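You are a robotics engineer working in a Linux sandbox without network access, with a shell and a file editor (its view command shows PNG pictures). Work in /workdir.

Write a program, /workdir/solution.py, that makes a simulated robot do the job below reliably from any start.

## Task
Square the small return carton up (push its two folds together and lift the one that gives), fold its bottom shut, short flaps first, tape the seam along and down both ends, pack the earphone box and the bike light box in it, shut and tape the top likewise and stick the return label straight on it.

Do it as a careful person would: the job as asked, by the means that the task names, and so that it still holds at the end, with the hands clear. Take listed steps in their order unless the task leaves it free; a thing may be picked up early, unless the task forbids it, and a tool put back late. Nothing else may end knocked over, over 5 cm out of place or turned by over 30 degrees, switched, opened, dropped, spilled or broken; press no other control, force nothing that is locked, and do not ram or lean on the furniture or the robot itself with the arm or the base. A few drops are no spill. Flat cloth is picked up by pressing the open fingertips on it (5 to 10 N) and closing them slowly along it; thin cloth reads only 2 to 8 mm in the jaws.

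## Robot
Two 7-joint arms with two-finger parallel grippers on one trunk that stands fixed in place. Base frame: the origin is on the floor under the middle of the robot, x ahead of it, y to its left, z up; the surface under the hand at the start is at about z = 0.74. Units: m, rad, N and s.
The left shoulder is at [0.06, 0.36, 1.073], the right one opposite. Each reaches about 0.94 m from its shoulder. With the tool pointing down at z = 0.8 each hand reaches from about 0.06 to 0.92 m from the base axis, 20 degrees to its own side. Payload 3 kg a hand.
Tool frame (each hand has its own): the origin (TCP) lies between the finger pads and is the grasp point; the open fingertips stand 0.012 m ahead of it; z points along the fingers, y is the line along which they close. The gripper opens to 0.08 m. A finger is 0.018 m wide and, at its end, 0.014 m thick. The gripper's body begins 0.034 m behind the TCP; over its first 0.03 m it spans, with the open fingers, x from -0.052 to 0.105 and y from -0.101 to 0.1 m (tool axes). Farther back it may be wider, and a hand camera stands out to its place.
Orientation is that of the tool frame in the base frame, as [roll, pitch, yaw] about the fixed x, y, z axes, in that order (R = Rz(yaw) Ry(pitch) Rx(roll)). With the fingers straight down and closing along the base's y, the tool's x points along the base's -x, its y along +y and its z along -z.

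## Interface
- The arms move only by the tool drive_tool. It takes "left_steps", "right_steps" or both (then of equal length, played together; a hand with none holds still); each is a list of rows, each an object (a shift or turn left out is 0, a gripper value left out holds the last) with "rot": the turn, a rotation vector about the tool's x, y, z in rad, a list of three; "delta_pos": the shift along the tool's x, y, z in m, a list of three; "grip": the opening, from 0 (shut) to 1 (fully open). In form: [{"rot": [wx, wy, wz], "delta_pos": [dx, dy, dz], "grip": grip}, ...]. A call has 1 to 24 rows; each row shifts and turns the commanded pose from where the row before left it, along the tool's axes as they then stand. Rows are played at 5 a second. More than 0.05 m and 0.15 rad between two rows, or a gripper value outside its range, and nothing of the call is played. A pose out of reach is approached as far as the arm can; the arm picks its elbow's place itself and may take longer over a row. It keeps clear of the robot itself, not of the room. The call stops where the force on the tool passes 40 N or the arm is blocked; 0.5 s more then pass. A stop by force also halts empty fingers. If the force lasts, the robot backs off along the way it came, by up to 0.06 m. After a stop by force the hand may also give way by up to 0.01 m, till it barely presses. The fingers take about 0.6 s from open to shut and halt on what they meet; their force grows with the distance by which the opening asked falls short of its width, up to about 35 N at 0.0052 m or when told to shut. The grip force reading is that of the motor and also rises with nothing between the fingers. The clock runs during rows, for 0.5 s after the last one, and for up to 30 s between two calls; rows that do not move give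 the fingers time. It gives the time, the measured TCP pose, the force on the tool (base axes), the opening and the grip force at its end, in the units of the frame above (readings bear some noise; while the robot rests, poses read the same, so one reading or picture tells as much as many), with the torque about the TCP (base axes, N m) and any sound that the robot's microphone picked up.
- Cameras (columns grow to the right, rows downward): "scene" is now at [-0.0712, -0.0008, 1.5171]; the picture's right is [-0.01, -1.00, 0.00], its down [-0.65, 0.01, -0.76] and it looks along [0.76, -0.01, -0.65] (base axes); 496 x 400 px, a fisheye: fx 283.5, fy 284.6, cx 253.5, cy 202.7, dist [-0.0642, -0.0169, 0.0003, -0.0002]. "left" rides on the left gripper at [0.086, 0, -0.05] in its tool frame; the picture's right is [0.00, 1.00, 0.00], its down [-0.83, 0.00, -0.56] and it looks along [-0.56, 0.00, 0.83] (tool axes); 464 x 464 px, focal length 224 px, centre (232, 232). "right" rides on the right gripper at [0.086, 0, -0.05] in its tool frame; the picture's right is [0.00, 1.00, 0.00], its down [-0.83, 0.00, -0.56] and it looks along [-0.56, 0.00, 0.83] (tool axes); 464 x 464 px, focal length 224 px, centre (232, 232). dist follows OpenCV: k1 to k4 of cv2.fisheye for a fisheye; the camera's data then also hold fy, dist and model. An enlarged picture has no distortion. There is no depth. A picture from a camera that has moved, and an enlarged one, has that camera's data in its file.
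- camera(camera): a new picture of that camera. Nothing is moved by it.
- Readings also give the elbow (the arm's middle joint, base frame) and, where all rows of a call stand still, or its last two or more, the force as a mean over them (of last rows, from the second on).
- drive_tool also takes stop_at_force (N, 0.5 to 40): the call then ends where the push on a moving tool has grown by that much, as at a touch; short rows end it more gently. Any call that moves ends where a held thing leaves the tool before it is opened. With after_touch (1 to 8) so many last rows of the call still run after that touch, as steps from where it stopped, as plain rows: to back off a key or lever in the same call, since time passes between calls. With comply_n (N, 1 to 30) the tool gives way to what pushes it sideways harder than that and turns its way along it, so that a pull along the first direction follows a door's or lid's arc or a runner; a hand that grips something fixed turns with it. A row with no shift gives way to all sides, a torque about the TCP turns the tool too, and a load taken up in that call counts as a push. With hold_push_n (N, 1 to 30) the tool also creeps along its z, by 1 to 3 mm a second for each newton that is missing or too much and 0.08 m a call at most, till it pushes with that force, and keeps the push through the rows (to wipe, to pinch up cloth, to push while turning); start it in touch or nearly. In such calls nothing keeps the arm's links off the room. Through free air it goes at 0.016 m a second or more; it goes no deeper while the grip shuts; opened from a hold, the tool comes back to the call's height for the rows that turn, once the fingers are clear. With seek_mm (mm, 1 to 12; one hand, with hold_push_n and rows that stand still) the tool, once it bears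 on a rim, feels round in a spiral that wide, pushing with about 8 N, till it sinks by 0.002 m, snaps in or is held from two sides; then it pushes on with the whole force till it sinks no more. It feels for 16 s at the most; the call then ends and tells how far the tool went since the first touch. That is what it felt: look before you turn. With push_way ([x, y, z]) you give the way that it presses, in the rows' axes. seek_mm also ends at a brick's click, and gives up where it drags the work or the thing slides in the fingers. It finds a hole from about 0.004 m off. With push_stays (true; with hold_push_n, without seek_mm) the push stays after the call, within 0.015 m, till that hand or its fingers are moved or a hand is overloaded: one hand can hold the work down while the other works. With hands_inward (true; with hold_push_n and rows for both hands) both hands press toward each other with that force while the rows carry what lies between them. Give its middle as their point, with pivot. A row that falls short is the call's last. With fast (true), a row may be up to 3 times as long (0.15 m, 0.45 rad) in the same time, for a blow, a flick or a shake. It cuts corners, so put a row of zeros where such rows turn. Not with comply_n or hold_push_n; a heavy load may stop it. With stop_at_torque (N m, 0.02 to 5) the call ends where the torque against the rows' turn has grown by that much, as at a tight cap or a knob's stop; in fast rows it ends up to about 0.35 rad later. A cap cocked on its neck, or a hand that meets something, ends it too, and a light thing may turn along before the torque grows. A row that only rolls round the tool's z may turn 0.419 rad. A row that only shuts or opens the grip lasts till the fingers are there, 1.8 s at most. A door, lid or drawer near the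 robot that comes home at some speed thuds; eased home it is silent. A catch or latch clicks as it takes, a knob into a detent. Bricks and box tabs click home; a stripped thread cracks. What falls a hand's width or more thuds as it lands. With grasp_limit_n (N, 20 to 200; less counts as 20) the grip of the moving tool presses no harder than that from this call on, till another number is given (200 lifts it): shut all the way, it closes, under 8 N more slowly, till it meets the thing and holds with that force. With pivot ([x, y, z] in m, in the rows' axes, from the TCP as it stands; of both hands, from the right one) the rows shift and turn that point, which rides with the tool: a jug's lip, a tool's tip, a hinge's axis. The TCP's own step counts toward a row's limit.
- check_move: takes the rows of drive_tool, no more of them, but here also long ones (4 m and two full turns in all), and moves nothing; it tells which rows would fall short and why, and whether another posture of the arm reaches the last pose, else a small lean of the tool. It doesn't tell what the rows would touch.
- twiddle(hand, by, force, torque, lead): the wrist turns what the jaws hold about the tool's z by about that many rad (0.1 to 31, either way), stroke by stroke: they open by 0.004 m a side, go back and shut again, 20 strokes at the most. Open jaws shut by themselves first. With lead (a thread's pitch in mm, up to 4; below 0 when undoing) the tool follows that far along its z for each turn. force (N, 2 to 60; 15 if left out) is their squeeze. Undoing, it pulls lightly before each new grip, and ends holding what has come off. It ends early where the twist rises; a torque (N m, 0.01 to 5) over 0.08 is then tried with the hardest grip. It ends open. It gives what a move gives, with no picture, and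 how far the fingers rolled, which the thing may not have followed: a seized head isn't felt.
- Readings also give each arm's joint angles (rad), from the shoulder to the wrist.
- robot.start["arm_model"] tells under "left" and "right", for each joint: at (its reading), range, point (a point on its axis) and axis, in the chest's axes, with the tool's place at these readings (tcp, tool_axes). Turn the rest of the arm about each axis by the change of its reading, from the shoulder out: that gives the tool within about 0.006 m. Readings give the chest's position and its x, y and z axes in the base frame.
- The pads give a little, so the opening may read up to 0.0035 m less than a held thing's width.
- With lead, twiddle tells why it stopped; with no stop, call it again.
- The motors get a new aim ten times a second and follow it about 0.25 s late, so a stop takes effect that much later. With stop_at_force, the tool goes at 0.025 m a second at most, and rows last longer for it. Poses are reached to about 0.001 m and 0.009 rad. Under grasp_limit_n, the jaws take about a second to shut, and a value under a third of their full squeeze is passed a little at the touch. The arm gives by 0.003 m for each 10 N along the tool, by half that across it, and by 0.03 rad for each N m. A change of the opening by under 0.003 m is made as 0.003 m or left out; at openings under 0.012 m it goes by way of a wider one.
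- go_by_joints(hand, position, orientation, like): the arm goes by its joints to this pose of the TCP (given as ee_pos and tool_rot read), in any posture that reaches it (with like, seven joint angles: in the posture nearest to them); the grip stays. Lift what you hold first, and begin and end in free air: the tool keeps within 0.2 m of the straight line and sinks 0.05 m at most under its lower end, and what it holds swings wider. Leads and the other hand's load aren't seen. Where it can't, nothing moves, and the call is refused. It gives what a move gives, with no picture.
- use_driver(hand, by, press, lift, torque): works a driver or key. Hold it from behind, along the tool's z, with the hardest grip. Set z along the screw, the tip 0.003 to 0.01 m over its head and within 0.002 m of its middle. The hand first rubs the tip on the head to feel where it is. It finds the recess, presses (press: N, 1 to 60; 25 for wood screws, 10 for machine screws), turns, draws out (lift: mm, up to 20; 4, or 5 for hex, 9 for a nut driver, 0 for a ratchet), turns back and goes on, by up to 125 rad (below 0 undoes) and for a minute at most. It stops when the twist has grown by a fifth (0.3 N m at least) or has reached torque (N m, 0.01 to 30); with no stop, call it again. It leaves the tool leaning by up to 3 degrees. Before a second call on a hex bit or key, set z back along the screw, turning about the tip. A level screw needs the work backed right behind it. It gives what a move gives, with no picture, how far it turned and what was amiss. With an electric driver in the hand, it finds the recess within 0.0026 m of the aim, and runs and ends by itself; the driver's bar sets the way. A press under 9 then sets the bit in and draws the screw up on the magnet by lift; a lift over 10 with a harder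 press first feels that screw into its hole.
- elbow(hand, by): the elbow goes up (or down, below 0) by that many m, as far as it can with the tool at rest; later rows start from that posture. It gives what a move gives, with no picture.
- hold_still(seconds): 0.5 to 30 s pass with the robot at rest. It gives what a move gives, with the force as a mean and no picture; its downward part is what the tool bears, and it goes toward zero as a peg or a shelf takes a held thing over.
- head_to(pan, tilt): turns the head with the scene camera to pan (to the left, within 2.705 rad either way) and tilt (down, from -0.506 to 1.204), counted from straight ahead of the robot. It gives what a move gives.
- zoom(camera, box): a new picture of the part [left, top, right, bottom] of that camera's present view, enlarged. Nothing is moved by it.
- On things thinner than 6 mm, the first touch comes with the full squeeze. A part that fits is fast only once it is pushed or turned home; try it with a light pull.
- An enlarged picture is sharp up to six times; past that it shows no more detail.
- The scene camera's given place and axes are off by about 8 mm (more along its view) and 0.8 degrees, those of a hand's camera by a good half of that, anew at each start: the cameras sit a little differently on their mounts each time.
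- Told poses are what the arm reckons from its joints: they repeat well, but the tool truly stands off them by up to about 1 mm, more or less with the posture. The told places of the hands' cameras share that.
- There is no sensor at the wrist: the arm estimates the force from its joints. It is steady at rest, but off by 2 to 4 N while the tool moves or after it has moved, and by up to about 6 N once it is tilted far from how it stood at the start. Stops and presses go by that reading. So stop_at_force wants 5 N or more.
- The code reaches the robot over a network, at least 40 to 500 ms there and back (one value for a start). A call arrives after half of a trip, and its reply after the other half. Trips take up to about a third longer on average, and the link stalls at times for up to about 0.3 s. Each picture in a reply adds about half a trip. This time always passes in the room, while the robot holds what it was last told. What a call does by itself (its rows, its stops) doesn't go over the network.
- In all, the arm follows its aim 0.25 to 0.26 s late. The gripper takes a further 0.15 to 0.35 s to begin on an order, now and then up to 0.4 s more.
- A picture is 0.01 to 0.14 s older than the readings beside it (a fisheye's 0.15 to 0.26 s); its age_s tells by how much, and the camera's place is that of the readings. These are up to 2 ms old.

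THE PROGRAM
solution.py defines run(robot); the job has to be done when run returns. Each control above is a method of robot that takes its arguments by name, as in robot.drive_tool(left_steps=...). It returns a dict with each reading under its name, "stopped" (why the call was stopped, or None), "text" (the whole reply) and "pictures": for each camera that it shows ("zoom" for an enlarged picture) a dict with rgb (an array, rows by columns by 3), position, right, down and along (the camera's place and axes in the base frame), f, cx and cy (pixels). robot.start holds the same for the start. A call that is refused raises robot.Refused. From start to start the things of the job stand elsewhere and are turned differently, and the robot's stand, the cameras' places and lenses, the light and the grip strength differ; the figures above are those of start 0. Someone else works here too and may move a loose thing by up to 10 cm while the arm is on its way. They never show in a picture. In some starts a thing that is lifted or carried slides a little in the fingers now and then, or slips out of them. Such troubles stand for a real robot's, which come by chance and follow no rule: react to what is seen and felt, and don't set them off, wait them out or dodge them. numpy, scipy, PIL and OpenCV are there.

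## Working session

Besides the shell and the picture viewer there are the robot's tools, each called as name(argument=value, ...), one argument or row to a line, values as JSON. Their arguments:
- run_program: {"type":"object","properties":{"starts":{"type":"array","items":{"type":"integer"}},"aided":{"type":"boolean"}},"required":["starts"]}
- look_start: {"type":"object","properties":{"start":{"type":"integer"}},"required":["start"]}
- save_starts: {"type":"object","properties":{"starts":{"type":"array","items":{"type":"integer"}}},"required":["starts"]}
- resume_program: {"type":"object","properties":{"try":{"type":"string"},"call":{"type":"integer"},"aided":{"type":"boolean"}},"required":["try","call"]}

Start 0 reads:
clock: 0.0
left_ee_pos: [0.5297, 0.2242, 1.0515]
left_tool_rot: [-3.142, 0.0, 3.141]
left_ft_force: [0.0, 0.0, 0.0]
left_torque: [0.0, 0.0, 0.0]
left_grip_width: 0.08
left_finger_force: 0.0
left_joint angles: [0.166, -0.154, 0.113, 2.297, 0.021, 0.997, 0.267]
left_elbow: [0.0909, 0.3451, 1.398]
right_ee_pos: [0.5216, -0.2477, 1.0739]
right_tool_rot: [3.141, 0.0, -3.141]
right_ft_force: [0.0, 0.0, 0.0]
right_torque: [0.0, 0.0, 0.0]
right_grip_width: 0.08
right_finger_force: 0.1
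right_joint angles: [0.112, -0.218, 0.122, 2.306, 0.03, 1.052, 0.215]
right_elbow: [0.0699, -0.349, 1.3993]
chest position: [0.0001, 0.0002, 1.0731]
chest axes: [[1.0, 0.0, 0.0], [0.0, 1.0, 0.0], [0.0, 0.0, 1.0]]
head pan, tilt: [-0.009, 0.702]
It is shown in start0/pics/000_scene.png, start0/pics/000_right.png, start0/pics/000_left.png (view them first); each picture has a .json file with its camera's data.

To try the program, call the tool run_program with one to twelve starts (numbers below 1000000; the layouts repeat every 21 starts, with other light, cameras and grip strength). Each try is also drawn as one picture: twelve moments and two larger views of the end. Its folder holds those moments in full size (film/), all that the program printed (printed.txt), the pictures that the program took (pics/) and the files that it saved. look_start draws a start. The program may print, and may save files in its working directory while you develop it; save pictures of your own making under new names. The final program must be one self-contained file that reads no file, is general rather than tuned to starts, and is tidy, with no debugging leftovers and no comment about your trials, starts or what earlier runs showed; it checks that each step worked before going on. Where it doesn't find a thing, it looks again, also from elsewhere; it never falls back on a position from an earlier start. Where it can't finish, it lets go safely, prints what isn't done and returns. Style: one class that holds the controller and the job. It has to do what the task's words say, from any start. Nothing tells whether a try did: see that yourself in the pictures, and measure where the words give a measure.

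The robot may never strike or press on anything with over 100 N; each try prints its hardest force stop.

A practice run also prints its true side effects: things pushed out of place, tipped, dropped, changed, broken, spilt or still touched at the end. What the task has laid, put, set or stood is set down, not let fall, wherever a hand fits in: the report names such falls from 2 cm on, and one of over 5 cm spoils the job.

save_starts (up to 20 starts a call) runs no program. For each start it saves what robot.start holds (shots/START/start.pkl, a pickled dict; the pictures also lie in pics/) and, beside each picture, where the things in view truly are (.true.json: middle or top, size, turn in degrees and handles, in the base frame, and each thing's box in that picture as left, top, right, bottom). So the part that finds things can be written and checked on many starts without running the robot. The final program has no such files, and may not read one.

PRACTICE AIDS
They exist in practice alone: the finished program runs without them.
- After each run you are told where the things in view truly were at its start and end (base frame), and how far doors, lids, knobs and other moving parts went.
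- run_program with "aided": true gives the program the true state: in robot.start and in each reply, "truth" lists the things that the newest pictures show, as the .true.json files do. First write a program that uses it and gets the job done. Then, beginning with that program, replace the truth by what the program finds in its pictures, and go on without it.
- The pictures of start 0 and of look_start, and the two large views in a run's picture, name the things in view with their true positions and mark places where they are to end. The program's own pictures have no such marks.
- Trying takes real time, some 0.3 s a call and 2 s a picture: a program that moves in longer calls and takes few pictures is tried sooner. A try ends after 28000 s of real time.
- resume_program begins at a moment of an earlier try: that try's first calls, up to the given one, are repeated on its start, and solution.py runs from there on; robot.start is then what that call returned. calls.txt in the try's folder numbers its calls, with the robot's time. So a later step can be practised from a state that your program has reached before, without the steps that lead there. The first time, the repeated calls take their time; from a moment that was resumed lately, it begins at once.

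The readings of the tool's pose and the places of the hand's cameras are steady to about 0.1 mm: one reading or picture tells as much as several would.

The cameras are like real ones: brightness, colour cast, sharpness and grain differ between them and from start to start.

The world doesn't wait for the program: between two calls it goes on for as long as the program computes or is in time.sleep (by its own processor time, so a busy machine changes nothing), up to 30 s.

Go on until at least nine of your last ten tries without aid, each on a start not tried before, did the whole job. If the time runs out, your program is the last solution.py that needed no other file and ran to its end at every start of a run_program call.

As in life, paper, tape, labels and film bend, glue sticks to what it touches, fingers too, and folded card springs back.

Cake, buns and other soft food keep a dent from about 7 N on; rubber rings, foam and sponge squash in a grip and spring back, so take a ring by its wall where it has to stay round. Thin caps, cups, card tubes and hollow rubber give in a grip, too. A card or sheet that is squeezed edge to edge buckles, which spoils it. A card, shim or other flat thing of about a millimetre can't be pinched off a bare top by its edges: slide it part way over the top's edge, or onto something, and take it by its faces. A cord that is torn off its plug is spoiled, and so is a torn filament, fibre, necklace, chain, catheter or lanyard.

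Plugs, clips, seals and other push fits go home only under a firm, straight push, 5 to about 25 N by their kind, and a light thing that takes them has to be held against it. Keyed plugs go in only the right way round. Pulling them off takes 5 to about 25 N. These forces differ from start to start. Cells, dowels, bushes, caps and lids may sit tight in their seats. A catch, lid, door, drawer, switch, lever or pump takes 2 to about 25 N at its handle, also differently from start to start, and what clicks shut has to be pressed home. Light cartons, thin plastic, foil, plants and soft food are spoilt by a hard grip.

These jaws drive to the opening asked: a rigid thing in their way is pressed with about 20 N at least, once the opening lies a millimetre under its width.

```bash
cd /workdir && ls -laR . | head -50 && nproc && free -g && python3 -c "import numpy, scipy, cv2, PIL; print(numpy.__version__, scipy.__version__, cv2.__version__, PIL.__version__)"; python3 --version
```

```text
.:
total 16
drwxr-xr-x  4 agent agent 4096 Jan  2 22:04 .
drwxr-xr-x 22 root  root  4096 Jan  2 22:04 ..
drwxr-xr-x  2 agent agent 4096 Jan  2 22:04 pics
drwxr-xr-x  3 agent agent 4096 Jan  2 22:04 start0

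./pics:
total 8
drwxr-xr-x 2 agent agent 4096 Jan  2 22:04 .
drwxr-xr-x 4 agent agent 4096 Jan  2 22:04 ..

./start0:
total 12
drwxr-xr-x 3 agent agent 4096 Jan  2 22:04 .
drwxr-xr-x 4 agent agent 4096 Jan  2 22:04 ..
drwxr-xr-x 2 agent agent 4096 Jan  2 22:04 pics

./start0/pics:
total 868
drwxr-xr-x 2 agent agent   4096 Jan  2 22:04 .
drwxr-xr-x 3 agent agent   4096 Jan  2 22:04 ..
-rw-r--r-- 1 agent agent    196 Jan  1  1970 000_left.json
-rw-r--r-- 1 agent agent 302987 Jan  1  1970 000_left.png
-rw-r--r-- 1 agent agent    195 Jan  1  1970 000_right.json
-rw-r--r-- 1 agent agent 313614 Jan  1  1970 000_right.png
-rw-r--r-- 1 agent agent    274 Jan  1  1970 000_scene.json
-rw-r--r-- 1 agent agent 246493 Jan  1  1970 000_scene.png
2
               total        used        free      shared  buff/cache   available
Mem:               3           0           3           0           0           3
Swap:              0           0           0
2.3.5 1.16.1 4.12.0 12.3.0
Python 3.13.15
```

View /workdir/start0/pics/000_scene.png

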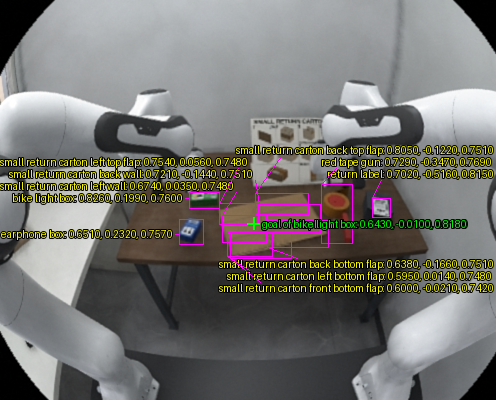

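View /workdir/start0/pics/000_right.png

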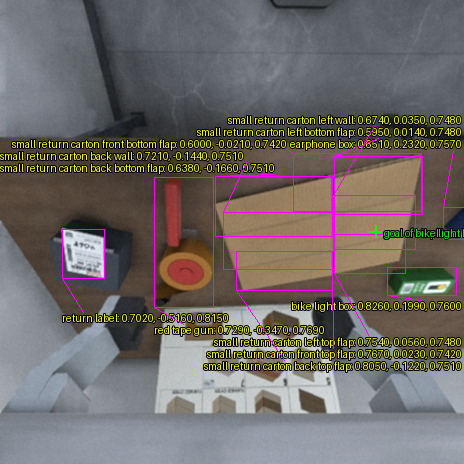

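View /workdir/start0/pics/000_left.png

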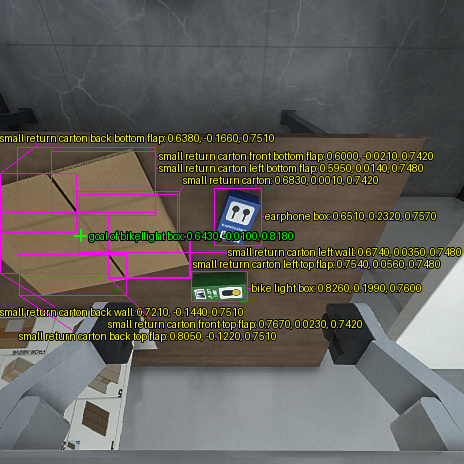

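save_starts(
  starts=[0,1,2,3,4,5,6,7,8,9,10,11,12,13,14,15,16,17,18,19],
)

```text
shots/0: start.pkl, pics/000_scene.true.json, pics/000_right.true.json, pics/000_left.true.json
shots/1: start.pkl, pics/000_scene.true.json, pics/000_right.true.json, pics/000_left.true.json
shots/2: start.pkl, pics/000_scene.true.json, pics/000_right.true.json, pics/000_left.true.json
shots/3: start.pkl, pics/000_scene.true.json, pics/000_right.true.json, pics/000_left.true.json
shots/4: start.pkl, pics/000_scene.true.json, pics/000_right.true.json, pics/000_left.true.json
shots/5: start.pkl, pics/000_scene.true.json, pics/000_right.true.json, pics/000_left.true.json
shots/6: start.pkl, pics/000_scene.true.json, pics/000_right.true.json, pics/000_left.true.json
shots/7: start.pkl, pics/000_scene.true.json, pics/000_right.true.json, pics/000_left.true.json
shots/8: start.pkl, pics/000_scene.true.json, pics/000_right.true.json, pics/000_left.true.json
shots/9: start.pkl, pics/000_scene.true.json, pics/000_right.true.json, pics/000_left.true.json
shots/10: start.pkl, pics/000_scene.true.json, pics/000_right.true.json, pics/000_left.true.json
shots/11: start.pkl, pics/000_scene.true.json, pics/000_right.true.json, pics/000_left.true.json
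shots/12: start.pkl, pics/000_scene.true.json, pics/000_right.true.json, pics/000_left.true.json
shots/13: start.pkl, pics/000_scene.true.json, pics/000_right.true.json, pics/000_left.true.json
shots/14: start.pkl, pics/000_scene.true.json, pics/000_right.true.json, pics/000_left.true.json
shots/15: start.pkl, pics/000_scene.true.json, pics/000_right.true.json, pics/000_left.true.json
shots/16: start.pkl, pics/000_scene.true.json, pics/000_right.true.json, pics/000_left.true.json
shots/17: start.pkl, pics/000_scene.true.json, pics/000_right.true.json, pics/000_left.true.json
shots/18: start.pkl, pics/000_scene.true.json, pics/000_right.true.json, pics/000_left.true.json
shots/19: start.pkl, pics/000_scene.true.json, pics/000_right.true.json, pics/000_left.true.json
```

look_start(
  start=1,
)

```text
clock: 0.0
left_ee_pos: [0.391, 0.3946, 0.9978]
left_tool_rot: [3.142, 0.0, 3.141]
left_ft_force: [0.0, 0.0, 0.0]
left_torque: [0.0, 0.0, 0.0]
left_grip_width: 0.08
left_finger_force: 0.1
left_joint angles: [-0.147, -0.586, 0.045, 2.836, 0.031, 0.892, -0.129]
left_elbow: [-0.044, 0.341, 1.3818]
right_ee_pos: [0.535, 0.0146, 1.0771]
right_tool_rot: [-3.141, 0.0, 3.141]
right_ft_force: [0.0, 0.0, 0.0]
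right_torque: [0.0, 0.0, 0.0]
right_grip_width: 0.08
right_finger_force: 0.0
right_joint angles: [0.593, 0.168, 0.079, 1.838, -0.014, 1.136, 0.677]
right_elbow: [0.1668, -0.28, 1.371]
chest position: [0.0, -0.0001, 1.073]
chest axes: [[1.0, 0.0, 0.0], [0.0, 1.0, 0.0], [0.0, 0.0, 1.0]]
head pan, tilt: [-0.213, 0.471]
pictures: runs/002_start1/pics/000_scene.png, runs/002_start1/pics/000_right.png, runs/002_start1/pics/000_left.png
```

```bash
cd /workdir && cat shots/0/pics/000_scene.true.json; echo; cat shots/0/pics/000_left.true.json; echo;  cat shots/0/pics/000_scene.json; python3 -c "
import pickle
s=pickle.load(open('shots/0/start.pkl','rb'))
for k,v in s.items():
    if k=='pictures':
        for c,p in v.items(): print(c,{a:(b if a!='rgb' else b.shape) for a,b in p.items()})
    else: print(k, repr(v))
"; ls shots/0/pics
```

```text
{"time_s": 0.0, "things": [{"name": "small return carton", "centre": [0.683, 0.001, 0.742], "size": [0.22, 0.096, 0.004], "yaw": -75.0, "tilt": 0, "foot_top_z": [0.74, 0.743]}, {"name": "earphone box", "centre": [0.651, 0.232, 0.757], "size": [0.054, 0.088, 0.034], "yaw": 72.0, "tilt": 0, "foot_top_z": [0.74, 0.774], "box": [179, 219, 203, 244]}, {"name": "small return carton inside", "top": [0.643, -0.01, 0.818], "size": [0.208, 0.138], "yaw": -75.0}, {"name": "bike light box", "centre": [0.826, 0.199, 0.76], "size": [0.046, 0.115, 0.04], "yaw": 5.0, "tilt": 0, "foot_top_z": [0.74, 0.78], "box": [189, 192, 219, 208]}, {"name": "return label", "centre": [0.702, -0.516, 0.815], "size": [0.066, 0.1, 0.0], "yaw": -107.0, "tilt": 0, "foot_top_z": [0.814, 0.816], "box": [372, 198, 390, 217]}, {"name": "small return carton back bottom flap", "centre": [0.638, -0.166, 0.751], "handles": [[0.618, -0.208, 0.751]], "moves": "turns", "axis": [0.25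, -0.97, 0.0], "pivot": [0.675, -0.156, 0.751], "now": 0.0, "shut_open": [90.0, 0.0], "box": [267, 220, 328, 247]}, {"name": "small return carton left bottom flap", "centre": [0.595, 0.014, 0.748], "handles": [[0.572, -0.017, 0.749]], "moves": "turns", "axis": [0.25, -0.97, 0.03], "pivot": [0.632, 0.024, 0.748], "now": 0.0, "shut_open": [90.0, 0.0], "box": [227, 232, 272, 256]}, {"name": "small return carton left wall", "centre": [0.674, 0.035, 0.748], "moves": "turns", "axis": [-0.97, -0.25, 0.0], "pivot": [0.694, -0.038, 0.749], "now": 2.0, "shut_open": [90.0, 0.0], "box": [222, 215, 266, 242]}, {"name": "small return carton back wall", "centre": [0.721, -0.144, 0.751], "moves": "turns", "axis": [-0.97, -0.25, 0.0], "pivot": [0.749, -0.25, 0.749], "now": 178.0, "shut_open": [90.0, 0.0], "box": [259, 204, 320, 232]}, {"name": "red tape gun", "centre": [0.729, -0.347, 0.769], "size": [0.307, 0.125, 0.058], "yaw": -7.0, "tilt": 0, "foot_top_z": [0.74, 0.798], "handles": [[0.634, -0.353, 0.769]], "box": [321, 184, 352, 243]}, {"name": "small return carton front bottom flap", "centre": [0.6, -0.021, 0.742], "handles": [[0.562, 0.006, 0.742]], "moves": "turns", "axis": [-0.25, 0.97, 0.0], "pivot": [0.637, -0.011, 0.742], "now": 0.0, "shut_open": [90.0, 0.0], "box": [230, 233, 291, 258]}, {"name": "small return carton left top flap", "centre": [0.754, 0.056, 0.748], "handles": [[0.783, 0.063, 0.748]], "moves": "turns", "axis": [-0.25, 0.97, -0.03], "pivot": [0.717, 0.046, 0.748], "now": 0.0, "shut_open": [90.0, 0.0], "box": [219, 203, 258, 224]}, {"name": "small return carton front top flap", "centre": [0.767, 0.023, 0.742], "handles": [[0.796, 0.03, 0.742]], "moves": "turns", "axis": [0.25, -0.97, 0.0], "pivot": [0.73, 0.013, 0.742], "now": 0.0, "shut_open": [90.0, 0.0]}, {"name":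 "small return carton back top flap", "centre": [0.805, -0.122, 0.751], "handles": [[0.834, -0.115, 0.751]], "moves": "turns", "axis": [-0.25, 0.97, 0.0], "pivot": [0.768, -0.132, 0.751], "now": 0.0, "shut_open": [90.0, 0.0], "box": [255, 193, 308, 214]}]}
{"time_s": 0.0, "things": [{"name": "small return carton", "centre": [0.683, 0.001, 0.742], "size": [0.22, 0.096, 0.004], "yaw": -75.0, "tilt": 0, "foot_top_z": [0.74, 0.743], "box": [77, 191, 179, 236]}, {"name": "earphone box", "centre": [0.651, 0.232, 0.757], "size": [0.054, 0.088, 0.034], "yaw": 72.0, "tilt": 0, "foot_top_z": [0.74, 0.774], "box": [214, 188, 261, 245]}, {"name": "small return carton inside", "top": [0.643, -0.01, 0.818], "size": [0.208, 0.138], "yaw": -75.0}, {"name": "bike light box", "centre": [0.826, 0.199, 0.76], "size": [0.046, 0.115, 0.04], "yaw": 5.0, "tilt": 0, "foot_top_z": [0.74, 0.78], "box": [191, 271, 247, 301]}, {"name": "return label", "centre": [0.702, -0.516, 0.815], "size": [0.066, 0.1, 0.0], "yaw": -107.0, "tilt": 0, "foot_top_z": [0.814, 0.816]}, {"name": "small return carton back bottom flap", "centre": [0.638, -0.166, 0.751], "handles": [[0.618, -0.208, 0.751]], "moves": "turns", "axis": [0.25, -0.97, 0.0], "pivot": [0.675, -0.156, 0.751], "now": 0.0, "shut_open": [90.0, 0.0], "box": [0, 173, 76, 232]}, {"name": "small return carton left bottom flap", "centre": [0.595, 0.014, 0.748], "handles": [[0.572, -0.017, 0.749]], "moves": "turns", "axis": [0.25, -0.97, 0.03], "pivot": [0.632, 0.024, 0.748], "now": 0.0, "shut_open": [90.0, 0.0], "box": [51, 151, 155, 215]}, {"name": "small return carton left wall", "centre": [0.674, 0.035, 0.748], "moves": "turns", "axis": [-0.97, -0.25, 0.0], "pivot": [0.694, -0.038, 0.749], "now": 2.0, "shut_open": [90.0, 0.0], "box": [79, 194, 177, 252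]}, {"name": "small return carton back wall", "centre": [0.721, -0.144, 0.751], "moves": "turns", "axis": [-0.97, -0.25, 0.0], "pivot": [0.749, -0.25, 0.749], "now": 178.0, "shut_open": [90.0, 0.0], "box": [0, 212, 108, 273]}, {"name": "red tape gun", "centre": [0.729, -0.347, 0.769], "size": [0.307, 0.125, 0.058], "yaw": -7.0, "tilt": 0, "foot_top_z": [0.74, 0.798], "handles": [[0.634, -0.353, 0.769]]}, {"name": "small return carton front bottom flap", "centre": [0.6, -0.021, 0.742], "handles": [[0.562, 0.006, 0.742]], "moves": "turns", "axis": [-0.25, 0.97, 0.0], "pivot": [0.637, -0.011, 0.742], "now": 0.0, "shut_open": [90.0, 0.0], "box": [17, 147, 155, 212]}, {"name": "small return carton left top flap", "centre": [0.754, 0.056, 0.748], "handles": [[0.783, 0.063, 0.748]], "moves": "turns", "axis": [-0.25, 0.97, -0.03], "pivot": [0.717, 0.046, 0.748], "now": 0.0, "shut_open": [90.0, 0.0], "box": [108, 236, 189, 278]}, {"name": "small return carton front top flap", "centre": [0.767, 0.023, 0.742], "handles": [[0.796, 0.03, 0.742]], "moves": "turns", "axis": [0.25, -0.97, 0.0], "pivot": [0.73, 0.013, 0.742], "now": 0.0, "shut_open": [90.0, 0.0], "box": [108, 236, 190, 277]}, {"name": "small return carton back top flap", "centre": [0.805, -0.122, 0.751], "handles": [[0.834, -0.115, 0.751]], "moves": "turns", "axis": [-0.25, 0.97, 0.0], "pivot": [0.768, -0.132, 0.751], "now": 0.0, "shut_open": [90.0, 0.0], "box": [19, 254, 126, 295]}]}
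{"position": [-0.0712, -0.0008, 1.5171], "right": [-0.0095, -1.0, 0.0], "down": [-0.646, 0.0061, -0.7633], "along": [0.7633, -0.0072, -0.646], "f": 283.5, "cx": 253.5, "cy": 202.7, "fy": 284.6, "dist": [-0.0642, -0.0169, 0.0003, -0.0002], "model": "fisheye", "age_s": 0.191}stopped None
text 'clock: 0.0\nleft_ee_pos: [0.5297, 0.2242, 1.0515]\nleft_tool_rot: [-3.142, 0.0, 3.141]\nleft_ft_force: [0.0, 0.0, 0.0]\nleft_torque: [0.0, 0.0, 0.0]\nleft_grip_width: 0.08\nleft_finger_force: 0.0\nleft_joint angles: [0.166, -0.154, 0.113, 2.297, 0.021, 0.997, 0.267]\nleft_elbow: [0.0909, 0.3451, 1.398]\nright_ee_pos: [0.5216, -0.2477, 1.0739]\nright_tool_rot: [3.141, 0.0, -3.141]\nright_ft_force: [0.0, 0.0, 0.0]\nright_torque: [0.0, 0.0, 0.0]\nright_grip_width: 0.08\nright_finger_force: 0.1\nright_joint angles: [0.112, -0.218, 0.122, 2.306, 0.03, 1.052, 0.215]\nright_elbow: [0.0699, -0.349, 1.3993]\nchest position: [0.0001, 0.0002, 1.0731]\nchest axes: [[1.0, 0.0, 0.0], [0.0, 1.0, 0.0], [0.0, 0.0, 1.0]]\nhead pan, tilt: [-0.009, 0.702]'
clock 0.0
left_ee_pos [0.5297, 0.2242, 1.0515]
left_tool_rot [-3.142, 0.0, 3.141]
left_ft_force [0.0, 0.0, 0.0]
left_torque [0.0, 0.0, 0.0]
left_grip_width 0.08
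left_finger_force 0.0
left_joint angles [0.166, -0.154, 0.113, 2.297, 0.021, 0.997, 0.267]
left_elbow [0.0909, 0.3451, 1.398]
right_ee_pos [0.5216, -0.2477, 1.0739]
right_tool_rot [3.141, 0.0, -3.141]
right_ft_force [0.0, 0.0, 0.0]
right_torque [0.0, 0.0, 0.0]
right_grip_width 0.08
right_finger_force 0.1
right_joint angles [0.112, -0.218, 0.122, 2.306, 0.03, 1.052, 0.215]
right_elbow [0.0699, -0.349, 1.3993]
chest position [0.0001, 0.0002, 1.0731]
chest axes [[1.0, 0.0, 0.0], [0.0, 1.0, 0.0], [0.0, 0.0, 1.0]]
head pan, tilt [-0.009, 0.702]
scene {'position': array([-7.1200e-02, -8.0000e-04,  1.5171e+00]), 'right': array([-0.0095, -1.    ,  0.    ]), 'down': array([-0.646 ,  0.0061, -0.7633]), 'along': array([ 0.7633, -0.0072, -0.646 ]), 'f': 283.5, 'cx': 253.5, 'cy': 202.7, 'fy': 284.6, 'dist': array([-0.0642, -0.0169,  0.0003, -0.0002]), 'model': 'fisheye', 'age_s': 0.191, 'rgb': (400, 496, 3)}
right {'position': array([ 0.4353, -0.2472,  1.1233]), 'right': array([ 7.e-04,  1.e+00, -7.e-04]), 'down': array([ 8.272e-01, -1.000e-04,  5.620e-01]), 'along': array([ 0.562 , -0.001 , -0.8272]), 'f': 224.1, 'cx': 232.0, 'cy': 232.0, 'age_s': 0.039, 'rgb': (464, 464, 3)}
left {'position': array([0.4415, 0.2234, 1.1011]), 'right': array([ 2.e-04,  1.e+00, -7.e-04]), 'down': array([8.273e-01, 3.000e-04, 5.618e-01]), 'along': array([ 5.618e-01, -7.000e-04, -8.273e-01]), 'f': 224.1, 'cx': 232.0, 'cy': 232.0, 'age_s': 0.018, 'rgb': (464, 464, 3)}
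arm_model {'left': {'at': [0.16546, -0.15324, 0.11275, 2.29738, 0.02042, 0.99676, 0.26634], 'range': [[-2.86234, 2.86234], [-1.72788, 1.72788], [-2.86234, 2.86234], [0.10472, 3.03687], [-2.86234, 2.86234], [-0.57596, 3.12414], [-3.64774, 2.07694]], 'point': [[0.06, 0.36, 0.0], [0.06, 0.36, 0.0], [0.0124, 0.368, 0.3123], [0.0908, 0.3454, 0.3248], [0.4447, 0.2473, 0.1855], [0.4447, 0.2473, 0.1855], [0.5296, 0.2242, 0.0785]], 'axis': [[0.0, 0.0, -1.0], [0.1648, 0.9863, 0.0], [0.1506, -0.0252, -0.9883], [0.2734, 0.9617, 0.0172], [-0.8101, 0.2206, 0.5431], [0.2628, 0.9649, 0.0001], [0.0001, -0.0001, 1.0]], 'slides': [False, False, False, False, False, False, False], 'tcp': [0.5296, 0.2242, -0.0215], 'tool_axes': [[-1.0, -0.0004, 0.0001], [-0.0004, 1.0, 0.0001], [-0.0001, 0.0001, -1.0]]}, 'right': {'at': [0.11153, -0.21869, 0.12147, 2.30593, 0.03019, 1.05296, 0.21502], 'range': [[-2.86234, 2.86234], [-1.72788, 1.72788], [-2.86234, 2.86234], [0.10472, 3.03687], [-2.86234, 2.86234], [-0.57596, 3.12414], [-3.64774, 2.07694]], 'point': [[0.06, -0.36, 0.0], [0.06, -0.36, 0.0], [-0.0081, -0.3676, 0.3085], [0.0702, -0.3488, 0.3262], [0.4355, -0.2664, 0.2078], [0.4355, -0.2664, 0.2078], [0.5215, -0.2477, 0.1008]], 'axis': [[0.0, 0.0, 1.0], [-0.1113, 0.9938, 0.0], [-0.2155, -0.0241, 0.9762], [-0.2279, 0.9733, -0.0263], [0.8489, 0.1854, -0.495], [-0.2135, 0.977, -0.0001], [-0.0001, -0.0001, -1.0]], 'slides': [False, False, False, False, False, False, False], 'tcp': [0.5215, -0.2477, 0.0008], 'tool_axes': [[-1.0, -0.0001, 0.0001], [-0.0001, 1.0, -0.0001], [-0.0001, -0.0001, -1.0]]}}
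000_left.json
000_left.png
000_left.true.json
000_right.json
000_right.png
000_right.true.json
000_scene.json
000_scene.png
000_scene.true.json
```

```bash
cd /workdir && mkdir -p tmp && python3 -c "
import json,pickle,numpy as np
from PIL import Image
for s in range(20):
    th={}
    for c in ['scene','left','right']:
        for t in json.load(open(f'shots/{s}/pics/000_{c}.true.json'))['things']:
            th[t['name']]=t
    print('---',s)
    for n,t in th.items():
        if 'flap' in n or 'wall' in n: continue
        print('  ',n,t.get('centre',t.get('top')),t['size'],t['yaw'],t.get('handles',''),t.get('foot_top_z',''))
    print('  ',[ (n[20:],t['now']) for n,t in th.items() if 'wall' in n])
ims=[Image.open(f'shots/{s}/pics/000_scene.png').crop((90,80,410,320)) for s in range(20)]
W=Image.new('RGB',(320*5,240*4))
for i,im in enumerate(ims): W.paste(im,(i%5*320,i//5*240))
W.save('tmp/all.png')
"
```

```text
--- 0
   small return carton [0.683, 0.001, 0.742] [0.22, 0.096, 0.004] -75.0  [0.74, 0.743]
   earphone box [0.651, 0.232, 0.757] [0.054, 0.088, 0.034] 72.0  [0.74, 0.774]
   small return carton inside [0.643, -0.01, 0.818] [0.208, 0.138] -75.0  
   bike light box [0.826, 0.199, 0.76] [0.046, 0.115, 0.04] 5.0  [0.74, 0.78]
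   return label [0.702, -0.516, 0.815] [0.066, 0.1, 0.0] -107.0  [0.814, 0.816]
   red tape gun [0.729, -0.347, 0.769] [0.307, 0.125, 0.058] -7.0 [[0.634, -0.353, 0.769]] [0.74, 0.798]
   [('left wall', 2.0), ('back wall', 178.0)]
--- 1
   small return carton [0.658, 0.227, 0.742] [0.22, 0.096, 0.004] -62.0  [0.74, 0.743]
   earphone box [0.612, 0.441, 0.757] [0.054, 0.088, 0.034] 65.0  [0.74, 0.774]
   small return carton inside [0.621, 0.207, 0.818] [0.208, 0.138] -62.0  
   bike light box [0.643, 0.555, 0.76] [0.046, 0.115, 0.04] -48.0  [0.74, 0.78]
   return label [0.635, -0.325, 0.815] [0.066, 0.1, 0.0] -113.0  [0.814, 0.816]
   [('left wall', 2.0), ('back wall', 178.0)]
--- 2
   small return carton [0.673, 0.07, 0.742] [0.22, 0.096, 0.004] -75.0  [0.74, 0.743]
   earphone box [0.629, 0.406, 0.757] [0.054, 0.088, 0.034] -59.0  [0.74, 0.774]
   small return carton inside [0.632, 0.059, 0.818] [0.208, 0.138] -75.0  
   bike light box [0.731, 0.257, 0.76] [0.046, 0.115, 0.04] -91.0  [0.74, 0.78]
   return label [0.729, -0.461, 0.815] [0.066, 0.1, 0.0] -100.0  [0.814, 0.816]
   red tape gun [0.705, -0.257, 0.769] [0.307, 0.125, 0.058] 11.0 [[0.617, -0.292, 0.769]] [0.74, 0.798]
   [('left wall', 2.0), ('back wall', 178.0)]
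--- 3
   earphone box [0.612, 0.407, 0.757] [0.054, 0.088, 0.034] 27.0  [0.74, 0.774]
   small return carton inside [0.653, 0.105, 0.818] [0.208, 0.138] -90.0  
   bike light box [0.892, 0.083, 0.76] [0.046, 0.115, 0.04] -93.0  [0.74, 0.78]
   return label [0.738, -0.425, 0.815] [0.066, 0.1, 0.0] -90.0  [0.814, 0.816]
   red tape gun [0.719, -0.262, 0.769] [0.307, 0.125, 0.058] 0.0 [[0.625, -0.279, 0.769]] [0.74, 0.798]
   label feeder [0.771, -0.425, 0.777] [0.12, 0.118, 0.075] -90.0  [0.74, 0.815]
   [('back wall', 178.0), ('left wall', 2.0)]
--- 4
   small return carton [0.655, 0.216, 0.742] [0.22, 0.096, 0.004] -69.0  [0.74, 0.743]
   earphone box [0.607, 0.414, 0.757] [0.054, 0.088, 0.034] -32.0  [0.74, 0.774]
   small return carton inside [0.615, 0.2, 0.818] [0.208, 0.138] -69.0  
   bike light box [0.798, 0.469, 0.76] [0.046, 0.115, 0.04] -116.0  [0.74, 0.78]
   return label [0.718, -0.36, 0.815] [0.066, 0.1, 0.0] -64.0  [0.814, 0.816]
   red tape gun [0.738, -0.129, 0.769] [0.307, 0.125, 0.058] -5.0 [[0.644, -0.138, 0.769]] [0.74, 0.798]
   label feeder [0.748, -0.346, 0.777] [0.12, 0.118, 0.075] -64.0  [0.74, 0.815]
   [('back wall', 178.0), ('left wall', 2.0)]
--- 5
   earphone box [0.874, 0.263, 0.757] [0.054, 0.088, 0.034] 32.0  [0.74, 0.774]
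   small return carton inside [0.62, 0.2, 0.818] [0.208, 0.138] -83.0  
   bike light box [0.654, 0.399, 0.76] [0.046, 0.115, 0.04] 148.0  [0.74, 0.78]
   return label [0.817, -0.381, 0.815] [0.066, 0.1, 0.0] -128.0  [0.814, 0.816]
   [('left wall', 2.0), ('back wall', 178.0)]
--- 6
   small return carton [0.665, 0.09, 0.742] [0.22, 0.096, 0.004] -88.0  [0.74, 0.743]
   earphone box [0.635, 0.386, 0.757] [0.054, 0.088, 0.034] -146.0  [0.74, 0.774]
   small return carton inside [0.623, 0.089, 0.818] [0.208, 0.138] -88.0  
   bike light box [0.781, 0.327, 0.76] [0.046, 0.115, 0.04] 105.0  [0.74, 0.78]
   return label [0.628, -0.476, 0.815] [0.066, 0.1, 0.0] -55.0  [0.814, 0.816]
   red tape gun [0.715, -0.246, 0.769] [0.307, 0.125, 0.058] 9.0 [[0.625, -0.278, 0.769]] [0.74, 0.798]
   label feeder [0.655, -0.457, 0.777] [0.12, 0.118, 0.075] -55.0  [0.74, 0.815]
   [('back wall', 178.0), ('left wall', 2.0)]
--- 7
   small return carton [0.678, 0.144, 0.742] [0.22, 0.096, 0.004] -95.0  [0.74, 0.743]
   earphone box [0.599, 0.476, 0.757] [0.054, 0.088, 0.034] 149.0  [0.74, 0.774]
   small return carton inside [0.636, 0.147, 0.818] [0.208, 0.138] -95.0  
   bike light box [0.845, 0.339, 0.76] [0.046, 0.115, 0.04] 141.0  [0.74, 0.78]
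   return label [0.738, -0.375, 0.815] [0.066, 0.1, 0.0] -90.0  [0.814, 0.816]
   red tape gun [0.719, -0.212, 0.769] [0.307, 0.125, 0.058] 0.0 [[0.625, -0.229, 0.769]] [0.74, 0.798]
   [('back wall', 178.0), ('left wall', 2.0)]
--- 8
   small return carton [0.667, 0.074, 0.742] [0.22, 0.096, 0.004] -80.0  [0.74, 0.743]
   earphone box [0.896, 0.134, 0.757] [0.054, 0.088, 0.034] -43.0  [0.74, 0.774]
   small return carton inside [0.625, 0.067, 0.818] [0.208, 0.138] -80.0  
   bike light box [0.772, 0.453, 0.76] [0.046, 0.115, 0.04] -126.0  [0.74, 0.78]
   return label [0.779, -0.524, 0.815] [0.066, 0.1, 0.0] -82.0  [0.814, 0.816]
   red tape gun [0.759, -0.287, 0.769] [0.307, 0.125, 0.058] 6.0 [[0.668, -0.315, 0.769]] [0.74, 0.798]
   label feeder [0.811, -0.52, 0.777] [0.12, 0.118, 0.075] -82.0  [0.74, 0.815]
   [('back wall', 178.0), ('left wall', 2.0)]
--- 9
   small return carton [0.695, 0.055, 0.742] [0.22, 0.096, 0.004] -90.0  [0.74, 0.743]
   earphone box [0.585, 0.317, 0.757] [0.054, 0.088, 0.034] 111.0  [0.74, 0.774]
   small return carton inside [0.653, 0.055, 0.818] [0.208, 0.138] -90.0  
   bike light box [0.826, 0.333, 0.76] [0.046, 0.115, 0.04] -40.0  [0.74, 0.78]
   return label [0.738, -0.475, 0.815] [0.066, 0.1, 0.0] -90.0  [0.814, 0.816]
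   red tape gun [0.719, -0.312, 0.769] [0.307, 0.125, 0.058] 0.0 [[0.625, -0.329, 0.769]] [0.74, 0.798]
   label feeder [0.771, -0.475, 0.777] [0.12, 0.118, 0.075] -90.0  [0.74, 0.815]
   [('back wall', 178.0), ('left wall', 2.0)]
--- 10
   earphone box [0.776, 0.346, 0.757] [0.054, 0.088, 0.034] -1.0  [0.74, 0.774]
   small return carton inside [0.685, 0.118, 0.818] [0.208, 0.138] -106.0  
   bike light box [0.922, 0.302, 0.76] [0.046, 0.115, 0.04] 164.0  [0.74, 0.78]
   return label [0.749, -0.492, 0.815] [0.066, 0.1, 0.0] -74.0  [0.814, 0.816]
   red tape gun [0.76, -0.252, 0.769] [0.307, 0.125, 0.058] 4.0 [[0.668, -0.276, 0.769]] [0.74, 0.798]
   label feeder [0.781, -0.482, 0.777] [0.12, 0.118, 0.075] -74.0  [0.74, 0.815]
   [('right wall', 2.0), ('back wall', 178.0), ('left wall', 2.0)]
--- 11
   earphone box [0.714, 0.309, 0.757] [0.054, 0.088, 0.034] 180.0  [0.74, 0.774]
   small return carton inside [0.653, 0.105, 0.818] [0.208, 0.138] -90.0  
   bike light box [0.806, 0.388, 0.76] [0.046, 0.115, 0.04] -151.0  [0.74, 0.78]
   return label [0.715, -0.417, 0.815] [0.066, 0.1, 0.0] -117.0  [0.814, 0.816]
   red tape gun [0.722, -0.214, 0.769] [0.307, 0.125, 0.058] -1.0 [[0.629, -0.23, 0.769]] [0.74, 0.798]
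   label feeder [0.745, -0.432, 0.777] [0.12, 0.118, 0.075] -117.0  [0.74, 0.815]
   [('back wall', 178.0), ('left wall', 2.0)]
--- 12
   small return carton [0.695, 0.155, 0.742] [0.22, 0.096, 0.004] -90.0  [0.74, 0.743]
   earphone box [0.696, 0.408, 0.757] [0.054, 0.088, 0.034] 88.0  [0.74, 0.774]
   small return carton inside [0.653, 0.155, 0.818] [0.208, 0.138] -90.0  
   bike light box [0.895, 0.309, 0.76] [0.046, 0.115, 0.04] 0.0  [0.74, 0.78]
   return label [0.738, -0.375, 0.815] [0.066, 0.1, 0.0] -90.0  [0.814, 0.816]
   red tape gun [0.719, -0.212, 0.769] [0.307, 0.125, 0.058] 0.0 [[0.625, -0.229, 0.769]] [0.74, 0.798]
   label feeder [0.771, -0.375, 0.777] [0.12, 0.118, 0.075] -90.0  [0.74, 0.815]
   [('right wall', 2.0), ('back wall', 178.0), ('left wall', 2.0)]
--- 13
   earphone box [0.706, 0.36, 0.757] [0.054, 0.088, 0.034] -84.0  [0.74, 0.774]
   small return carton inside [0.644, 0.176, 0.818] [0.208, 0.138] -95.0  
   bike light box [0.847, 0.348, 0.76] [0.046, 0.115, 0.04] 47.0  [0.74, 0.78]
   return label [0.693, -0.391, 0.815] [0.066, 0.1, 0.0] -73.0  [0.814, 0.816]
   label feeder [0.725, -0.381, 0.777] [0.12, 0.118, 0.075] -73.0  [0.74, 0.815]
   red tape gun [0.878, -0.22, 0.769] [0.307, 0.125, 0.058] 1.0 [[0.785, -0.239, 0.769]] [0.74, 0.798]
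   [('right wall', 2.0), ('back wall', 178.0), ('left wall', 2.0)]
--- 14
   small return carton [0.745, 0.155, 0.742] [0.22, 0.096, 0.004] -90.0  [0.74, 0.743]
   earphone box [0.687, 0.331, 0.757] [0.054, 0.088, 0.034] -177.0  [0.74, 0.774]
   small return carton inside [0.703, 0.155, 0.818] [0.208, 0.138] -90.0  
   bike light box [0.838, 0.404, 0.76] [0.046, 0.115, 0.04] -166.0  [0.74, 0.78]
   return label [0.788, -0.375, 0.815] [0.066, 0.1, 0.0] -90.0  [0.814, 0.816]
   red tape gun [0.769, -0.212, 0.769] [0.307, 0.125, 0.058] 0.0 [[0.675, -0.229, 0.769]] [0.74, 0.798]
   [('back wall', 178.0), ('left wall', 2.0)]
--- 15
   small return carton [0.659, 0.18, 0.742] [0.22, 0.096, 0.004] -85.0  [0.74, 0.743]
   earphone box [0.685, 0.417, 0.757] [0.054, 0.088, 0.034] -38.0  [0.74, 0.774]
   small return carton inside [0.617, 0.176, 0.818] [0.208, 0.138] -85.0  
   bike light box [0.935, 0.289, 0.76] [0.046, 0.115, 0.04] 127.0  [0.74, 0.78]
   return label [0.759, -0.404, 0.815] [0.066, 0.1, 0.0] -98.0  [0.814, 0.816]
   [('left wall', 2.0), ('back wall', 178.0)]
--- 16
   small return carton [0.658, 0.023, 0.742] [0.22, 0.096, 0.004] -71.0  [0.74, 0.743]
   earphone box [0.874, 0.115, 0.757] [0.054, 0.088, 0.034] 29.0  [0.74, 0.774]
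   small return carton inside [0.618, 0.01, 0.818] [0.208, 0.138] -71.0  
   bike light box [0.725, 0.267, 0.76] [0.046, 0.115, 0.04] 105.0  [0.74, 0.78]
   return label [0.627, -0.506, 0.815] [0.066, 0.1, 0.0] -86.0  [0.814, 0.816]
   red tape gun [0.752, -0.32, 0.769] [0.307, 0.125, 0.058] -4.0 [[0.658, -0.33, 0.769]] [0.74, 0.798]
   label feeder [0.66, -0.503, 0.777] [0.12, 0.118, 0.075] -86.0  [0.74, 0.815]
   [('back wall', 178.0), ('left wall', 2.0)]
--- 17
   earphone box [0.776, 0.382, 0.757] [0.054, 0.088, 0.034] -17.0  [0.74, 0.774]
   small return carton inside [0.658, 0.199, 0.818] [0.208, 0.138] -104.0  
   bike light box [0.662, 0.381, 0.76] [0.046, 0.115, 0.04] 41.0  [0.74, 0.78]
   return label [0.664, -0.439, 0.815] [0.066, 0.1, 0.0] -104.0  [0.814, 0.816]
   [('back wall', 178.0), ('left wall', 2.0)]
--- 18
   earphone box [0.728, 0.218, 0.757] [0.054, 0.088, 0.034] -105.0  [0.74, 0.774]
   small return carton inside [0.68, 0.041, 0.818] [0.208, 0.138] -103.0  
   bike light box [0.814, 0.446, 0.76] [0.046, 0.115, 0.04] -121.0  [0.74, 0.78]
   return label [0.693, -0.46, 0.815] [0.066, 0.1, 0.0] -100.0  [0.814, 0.816]
   red tape gun [0.792, -0.294, 0.769] [0.307, 0.125, 0.058] 5.0 [[0.7, -0.319, 0.769]] [0.74, 0.798]
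   label feeder [0.726, -0.466, 0.777] [0.12, 0.118, 0.075] -100.0  [0.74, 0.815]
   [('back wall', 178.0), ('left wall', 2.0)]
--- 19
   small return carton [0.695, 0.105, 0.742] [0.22, 0.096, 0.004] -90.0  [0.74, 0.743]
   earphone box [0.667, 0.403, 0.757] [0.054, 0.088, 0.034] 8.0  [0.74, 0.774]
   small return carton inside [0.653, 0.105, 0.818] [0.208, 0.138] -90.0  
   bike light box [0.888, 0.081, 0.76] [0.046, 0.115, 0.04] 125.0  [0.74, 0.78]
   return label [0.738, -0.425, 0.815] [0.066, 0.1, 0.0] -90.0  [0.814, 0.816]
   red tape gun [0.719, -0.262, 0.769] [0.307, 0.125, 0.058] 0.0 [[0.625, -0.279, 0.769]] [0.74, 0.798]
   label feeder [0.771, -0.425, 0.777] [0.12, 0.118, 0.075] -90.0  [0.74, 0.815]
   [('right wall', 2.0), ('back wall', 178.0), ('left wall', 2.0)]
```

View /workdir/tmp/all.png

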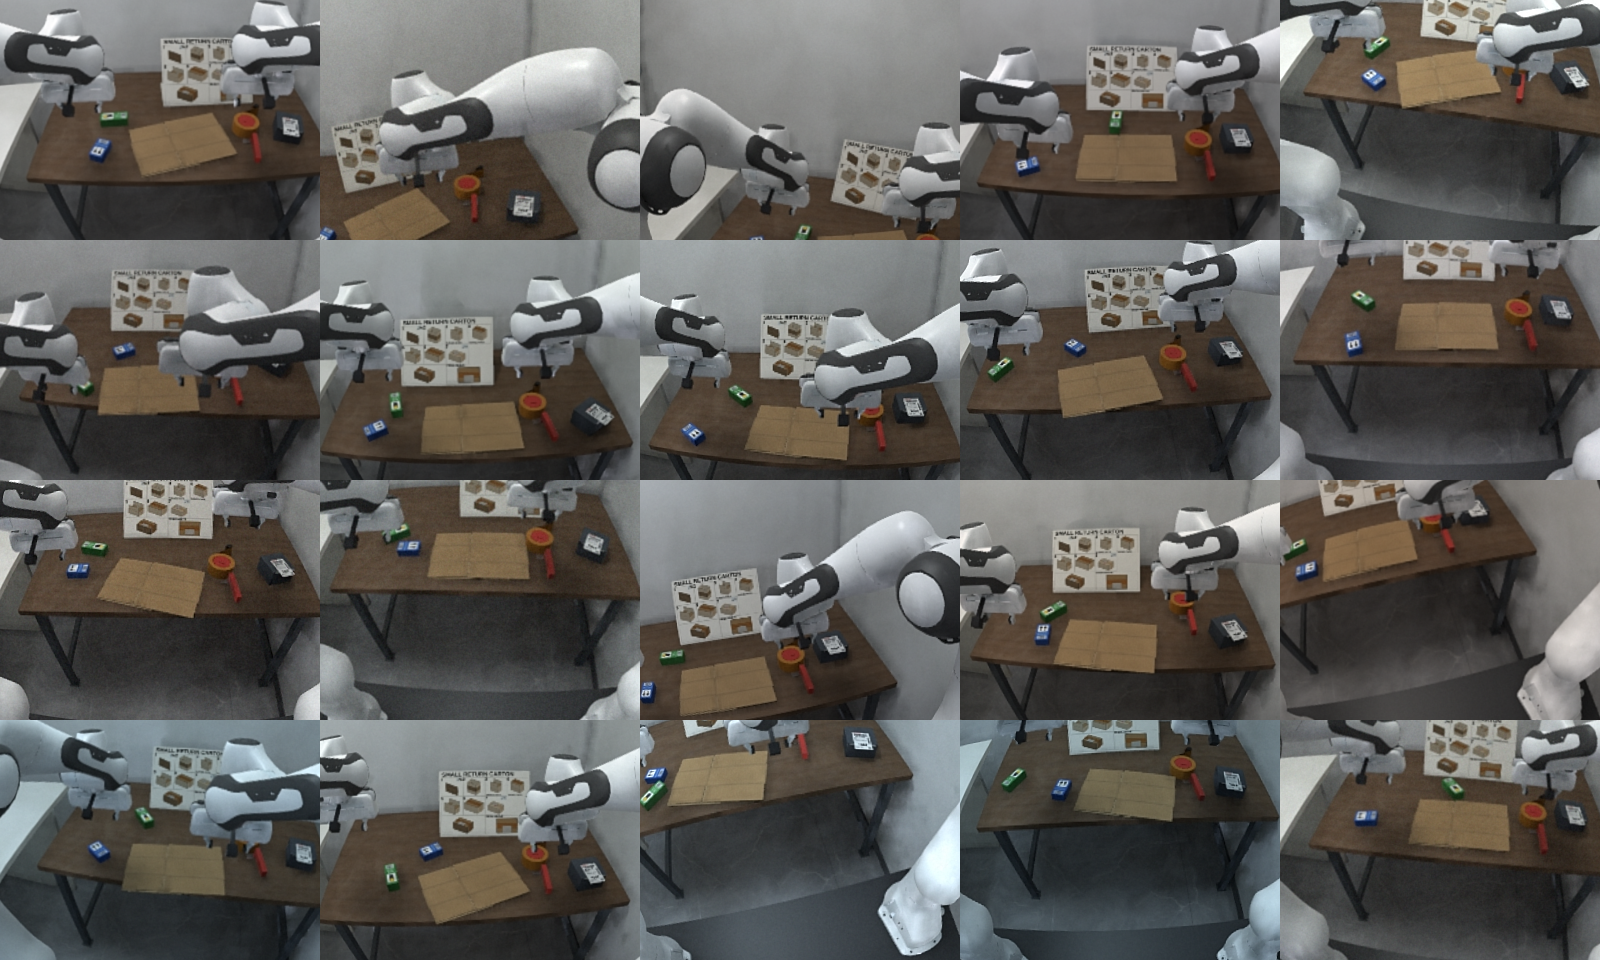

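```bash
cd /workdir && cat > solution.py <<'EOF'
import numpy as np
from scipy.spatial.transform import Rotation as Rot
from PIL import Image
def run(robot):
    st=robot.start
    def sv(n,p): Image.fromarray(p['rgb']).save(n+'.png')
    def go(h,p,R):
        r=robot.go_by_joints(hand=h,position=list(map(float,p)),orientation=list(map(float,Rot.from_matrix(R).as_euler('xyz'))))
        print(r['text']); return r
    D=np.diag([-1.,1,-1])
    r=go('left',[0.45,0.45,1.1],D)
    r=go('right',[0.45,-0.45,1.1],D)
    r=robot.head_to(pan=0,tilt=0.65); print(r.keys()); print(r['text'])
    r=robot.camera(camera='scene'); sv('scene',r['pictures']['scene'])
    r=robot.zoom(camera='scene',box=[240,120,345,210]); sv('board',r['pictures']['zoom']); print({k:(v if k!='rgb' else v.shape) for k,v in r['pictures']['zoom'].items()}); print(r['text'])
    # board by hand camera
    R=Rot.from_euler('y',-0.7).as_matrix()@D
    r=go('right',[0.8,-0.1,1.0],R)
    r=robot.camera(camera='right'); sv('board2',r['pictures']['right'])
    r=robot.zoom(camera='right',box=[100,100,364,364]); sv('board3',r['pictures']['zoom'])
    r=go('right',[0.66,-0.27,0.93],D)
    r=robot.camera(camera='right'); sv('gun',r['pictures']['right'])
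    r=robot.zoom(camera='right',box=[130,130,330,330]); sv('gun2',r['pictures']['zoom'])
    r=go('right',[0.68,-0.42,0.93],D)
    r=robot.camera(camera='right'); sv('lab',r['pictures']['right'])
    r=robot.zoom(camera='right',box=[130,130,330,330]); sv('lab2',r['pictures']['zoom'])
    r=robot.drive_tool(right_steps=[{'delta_pos':[0,0,-0.01]}]); print(r['text']); print(r.keys()); print(r['pictures'].keys())
    print(r.get('truth'))
EOF
```

```text
(no output)
```

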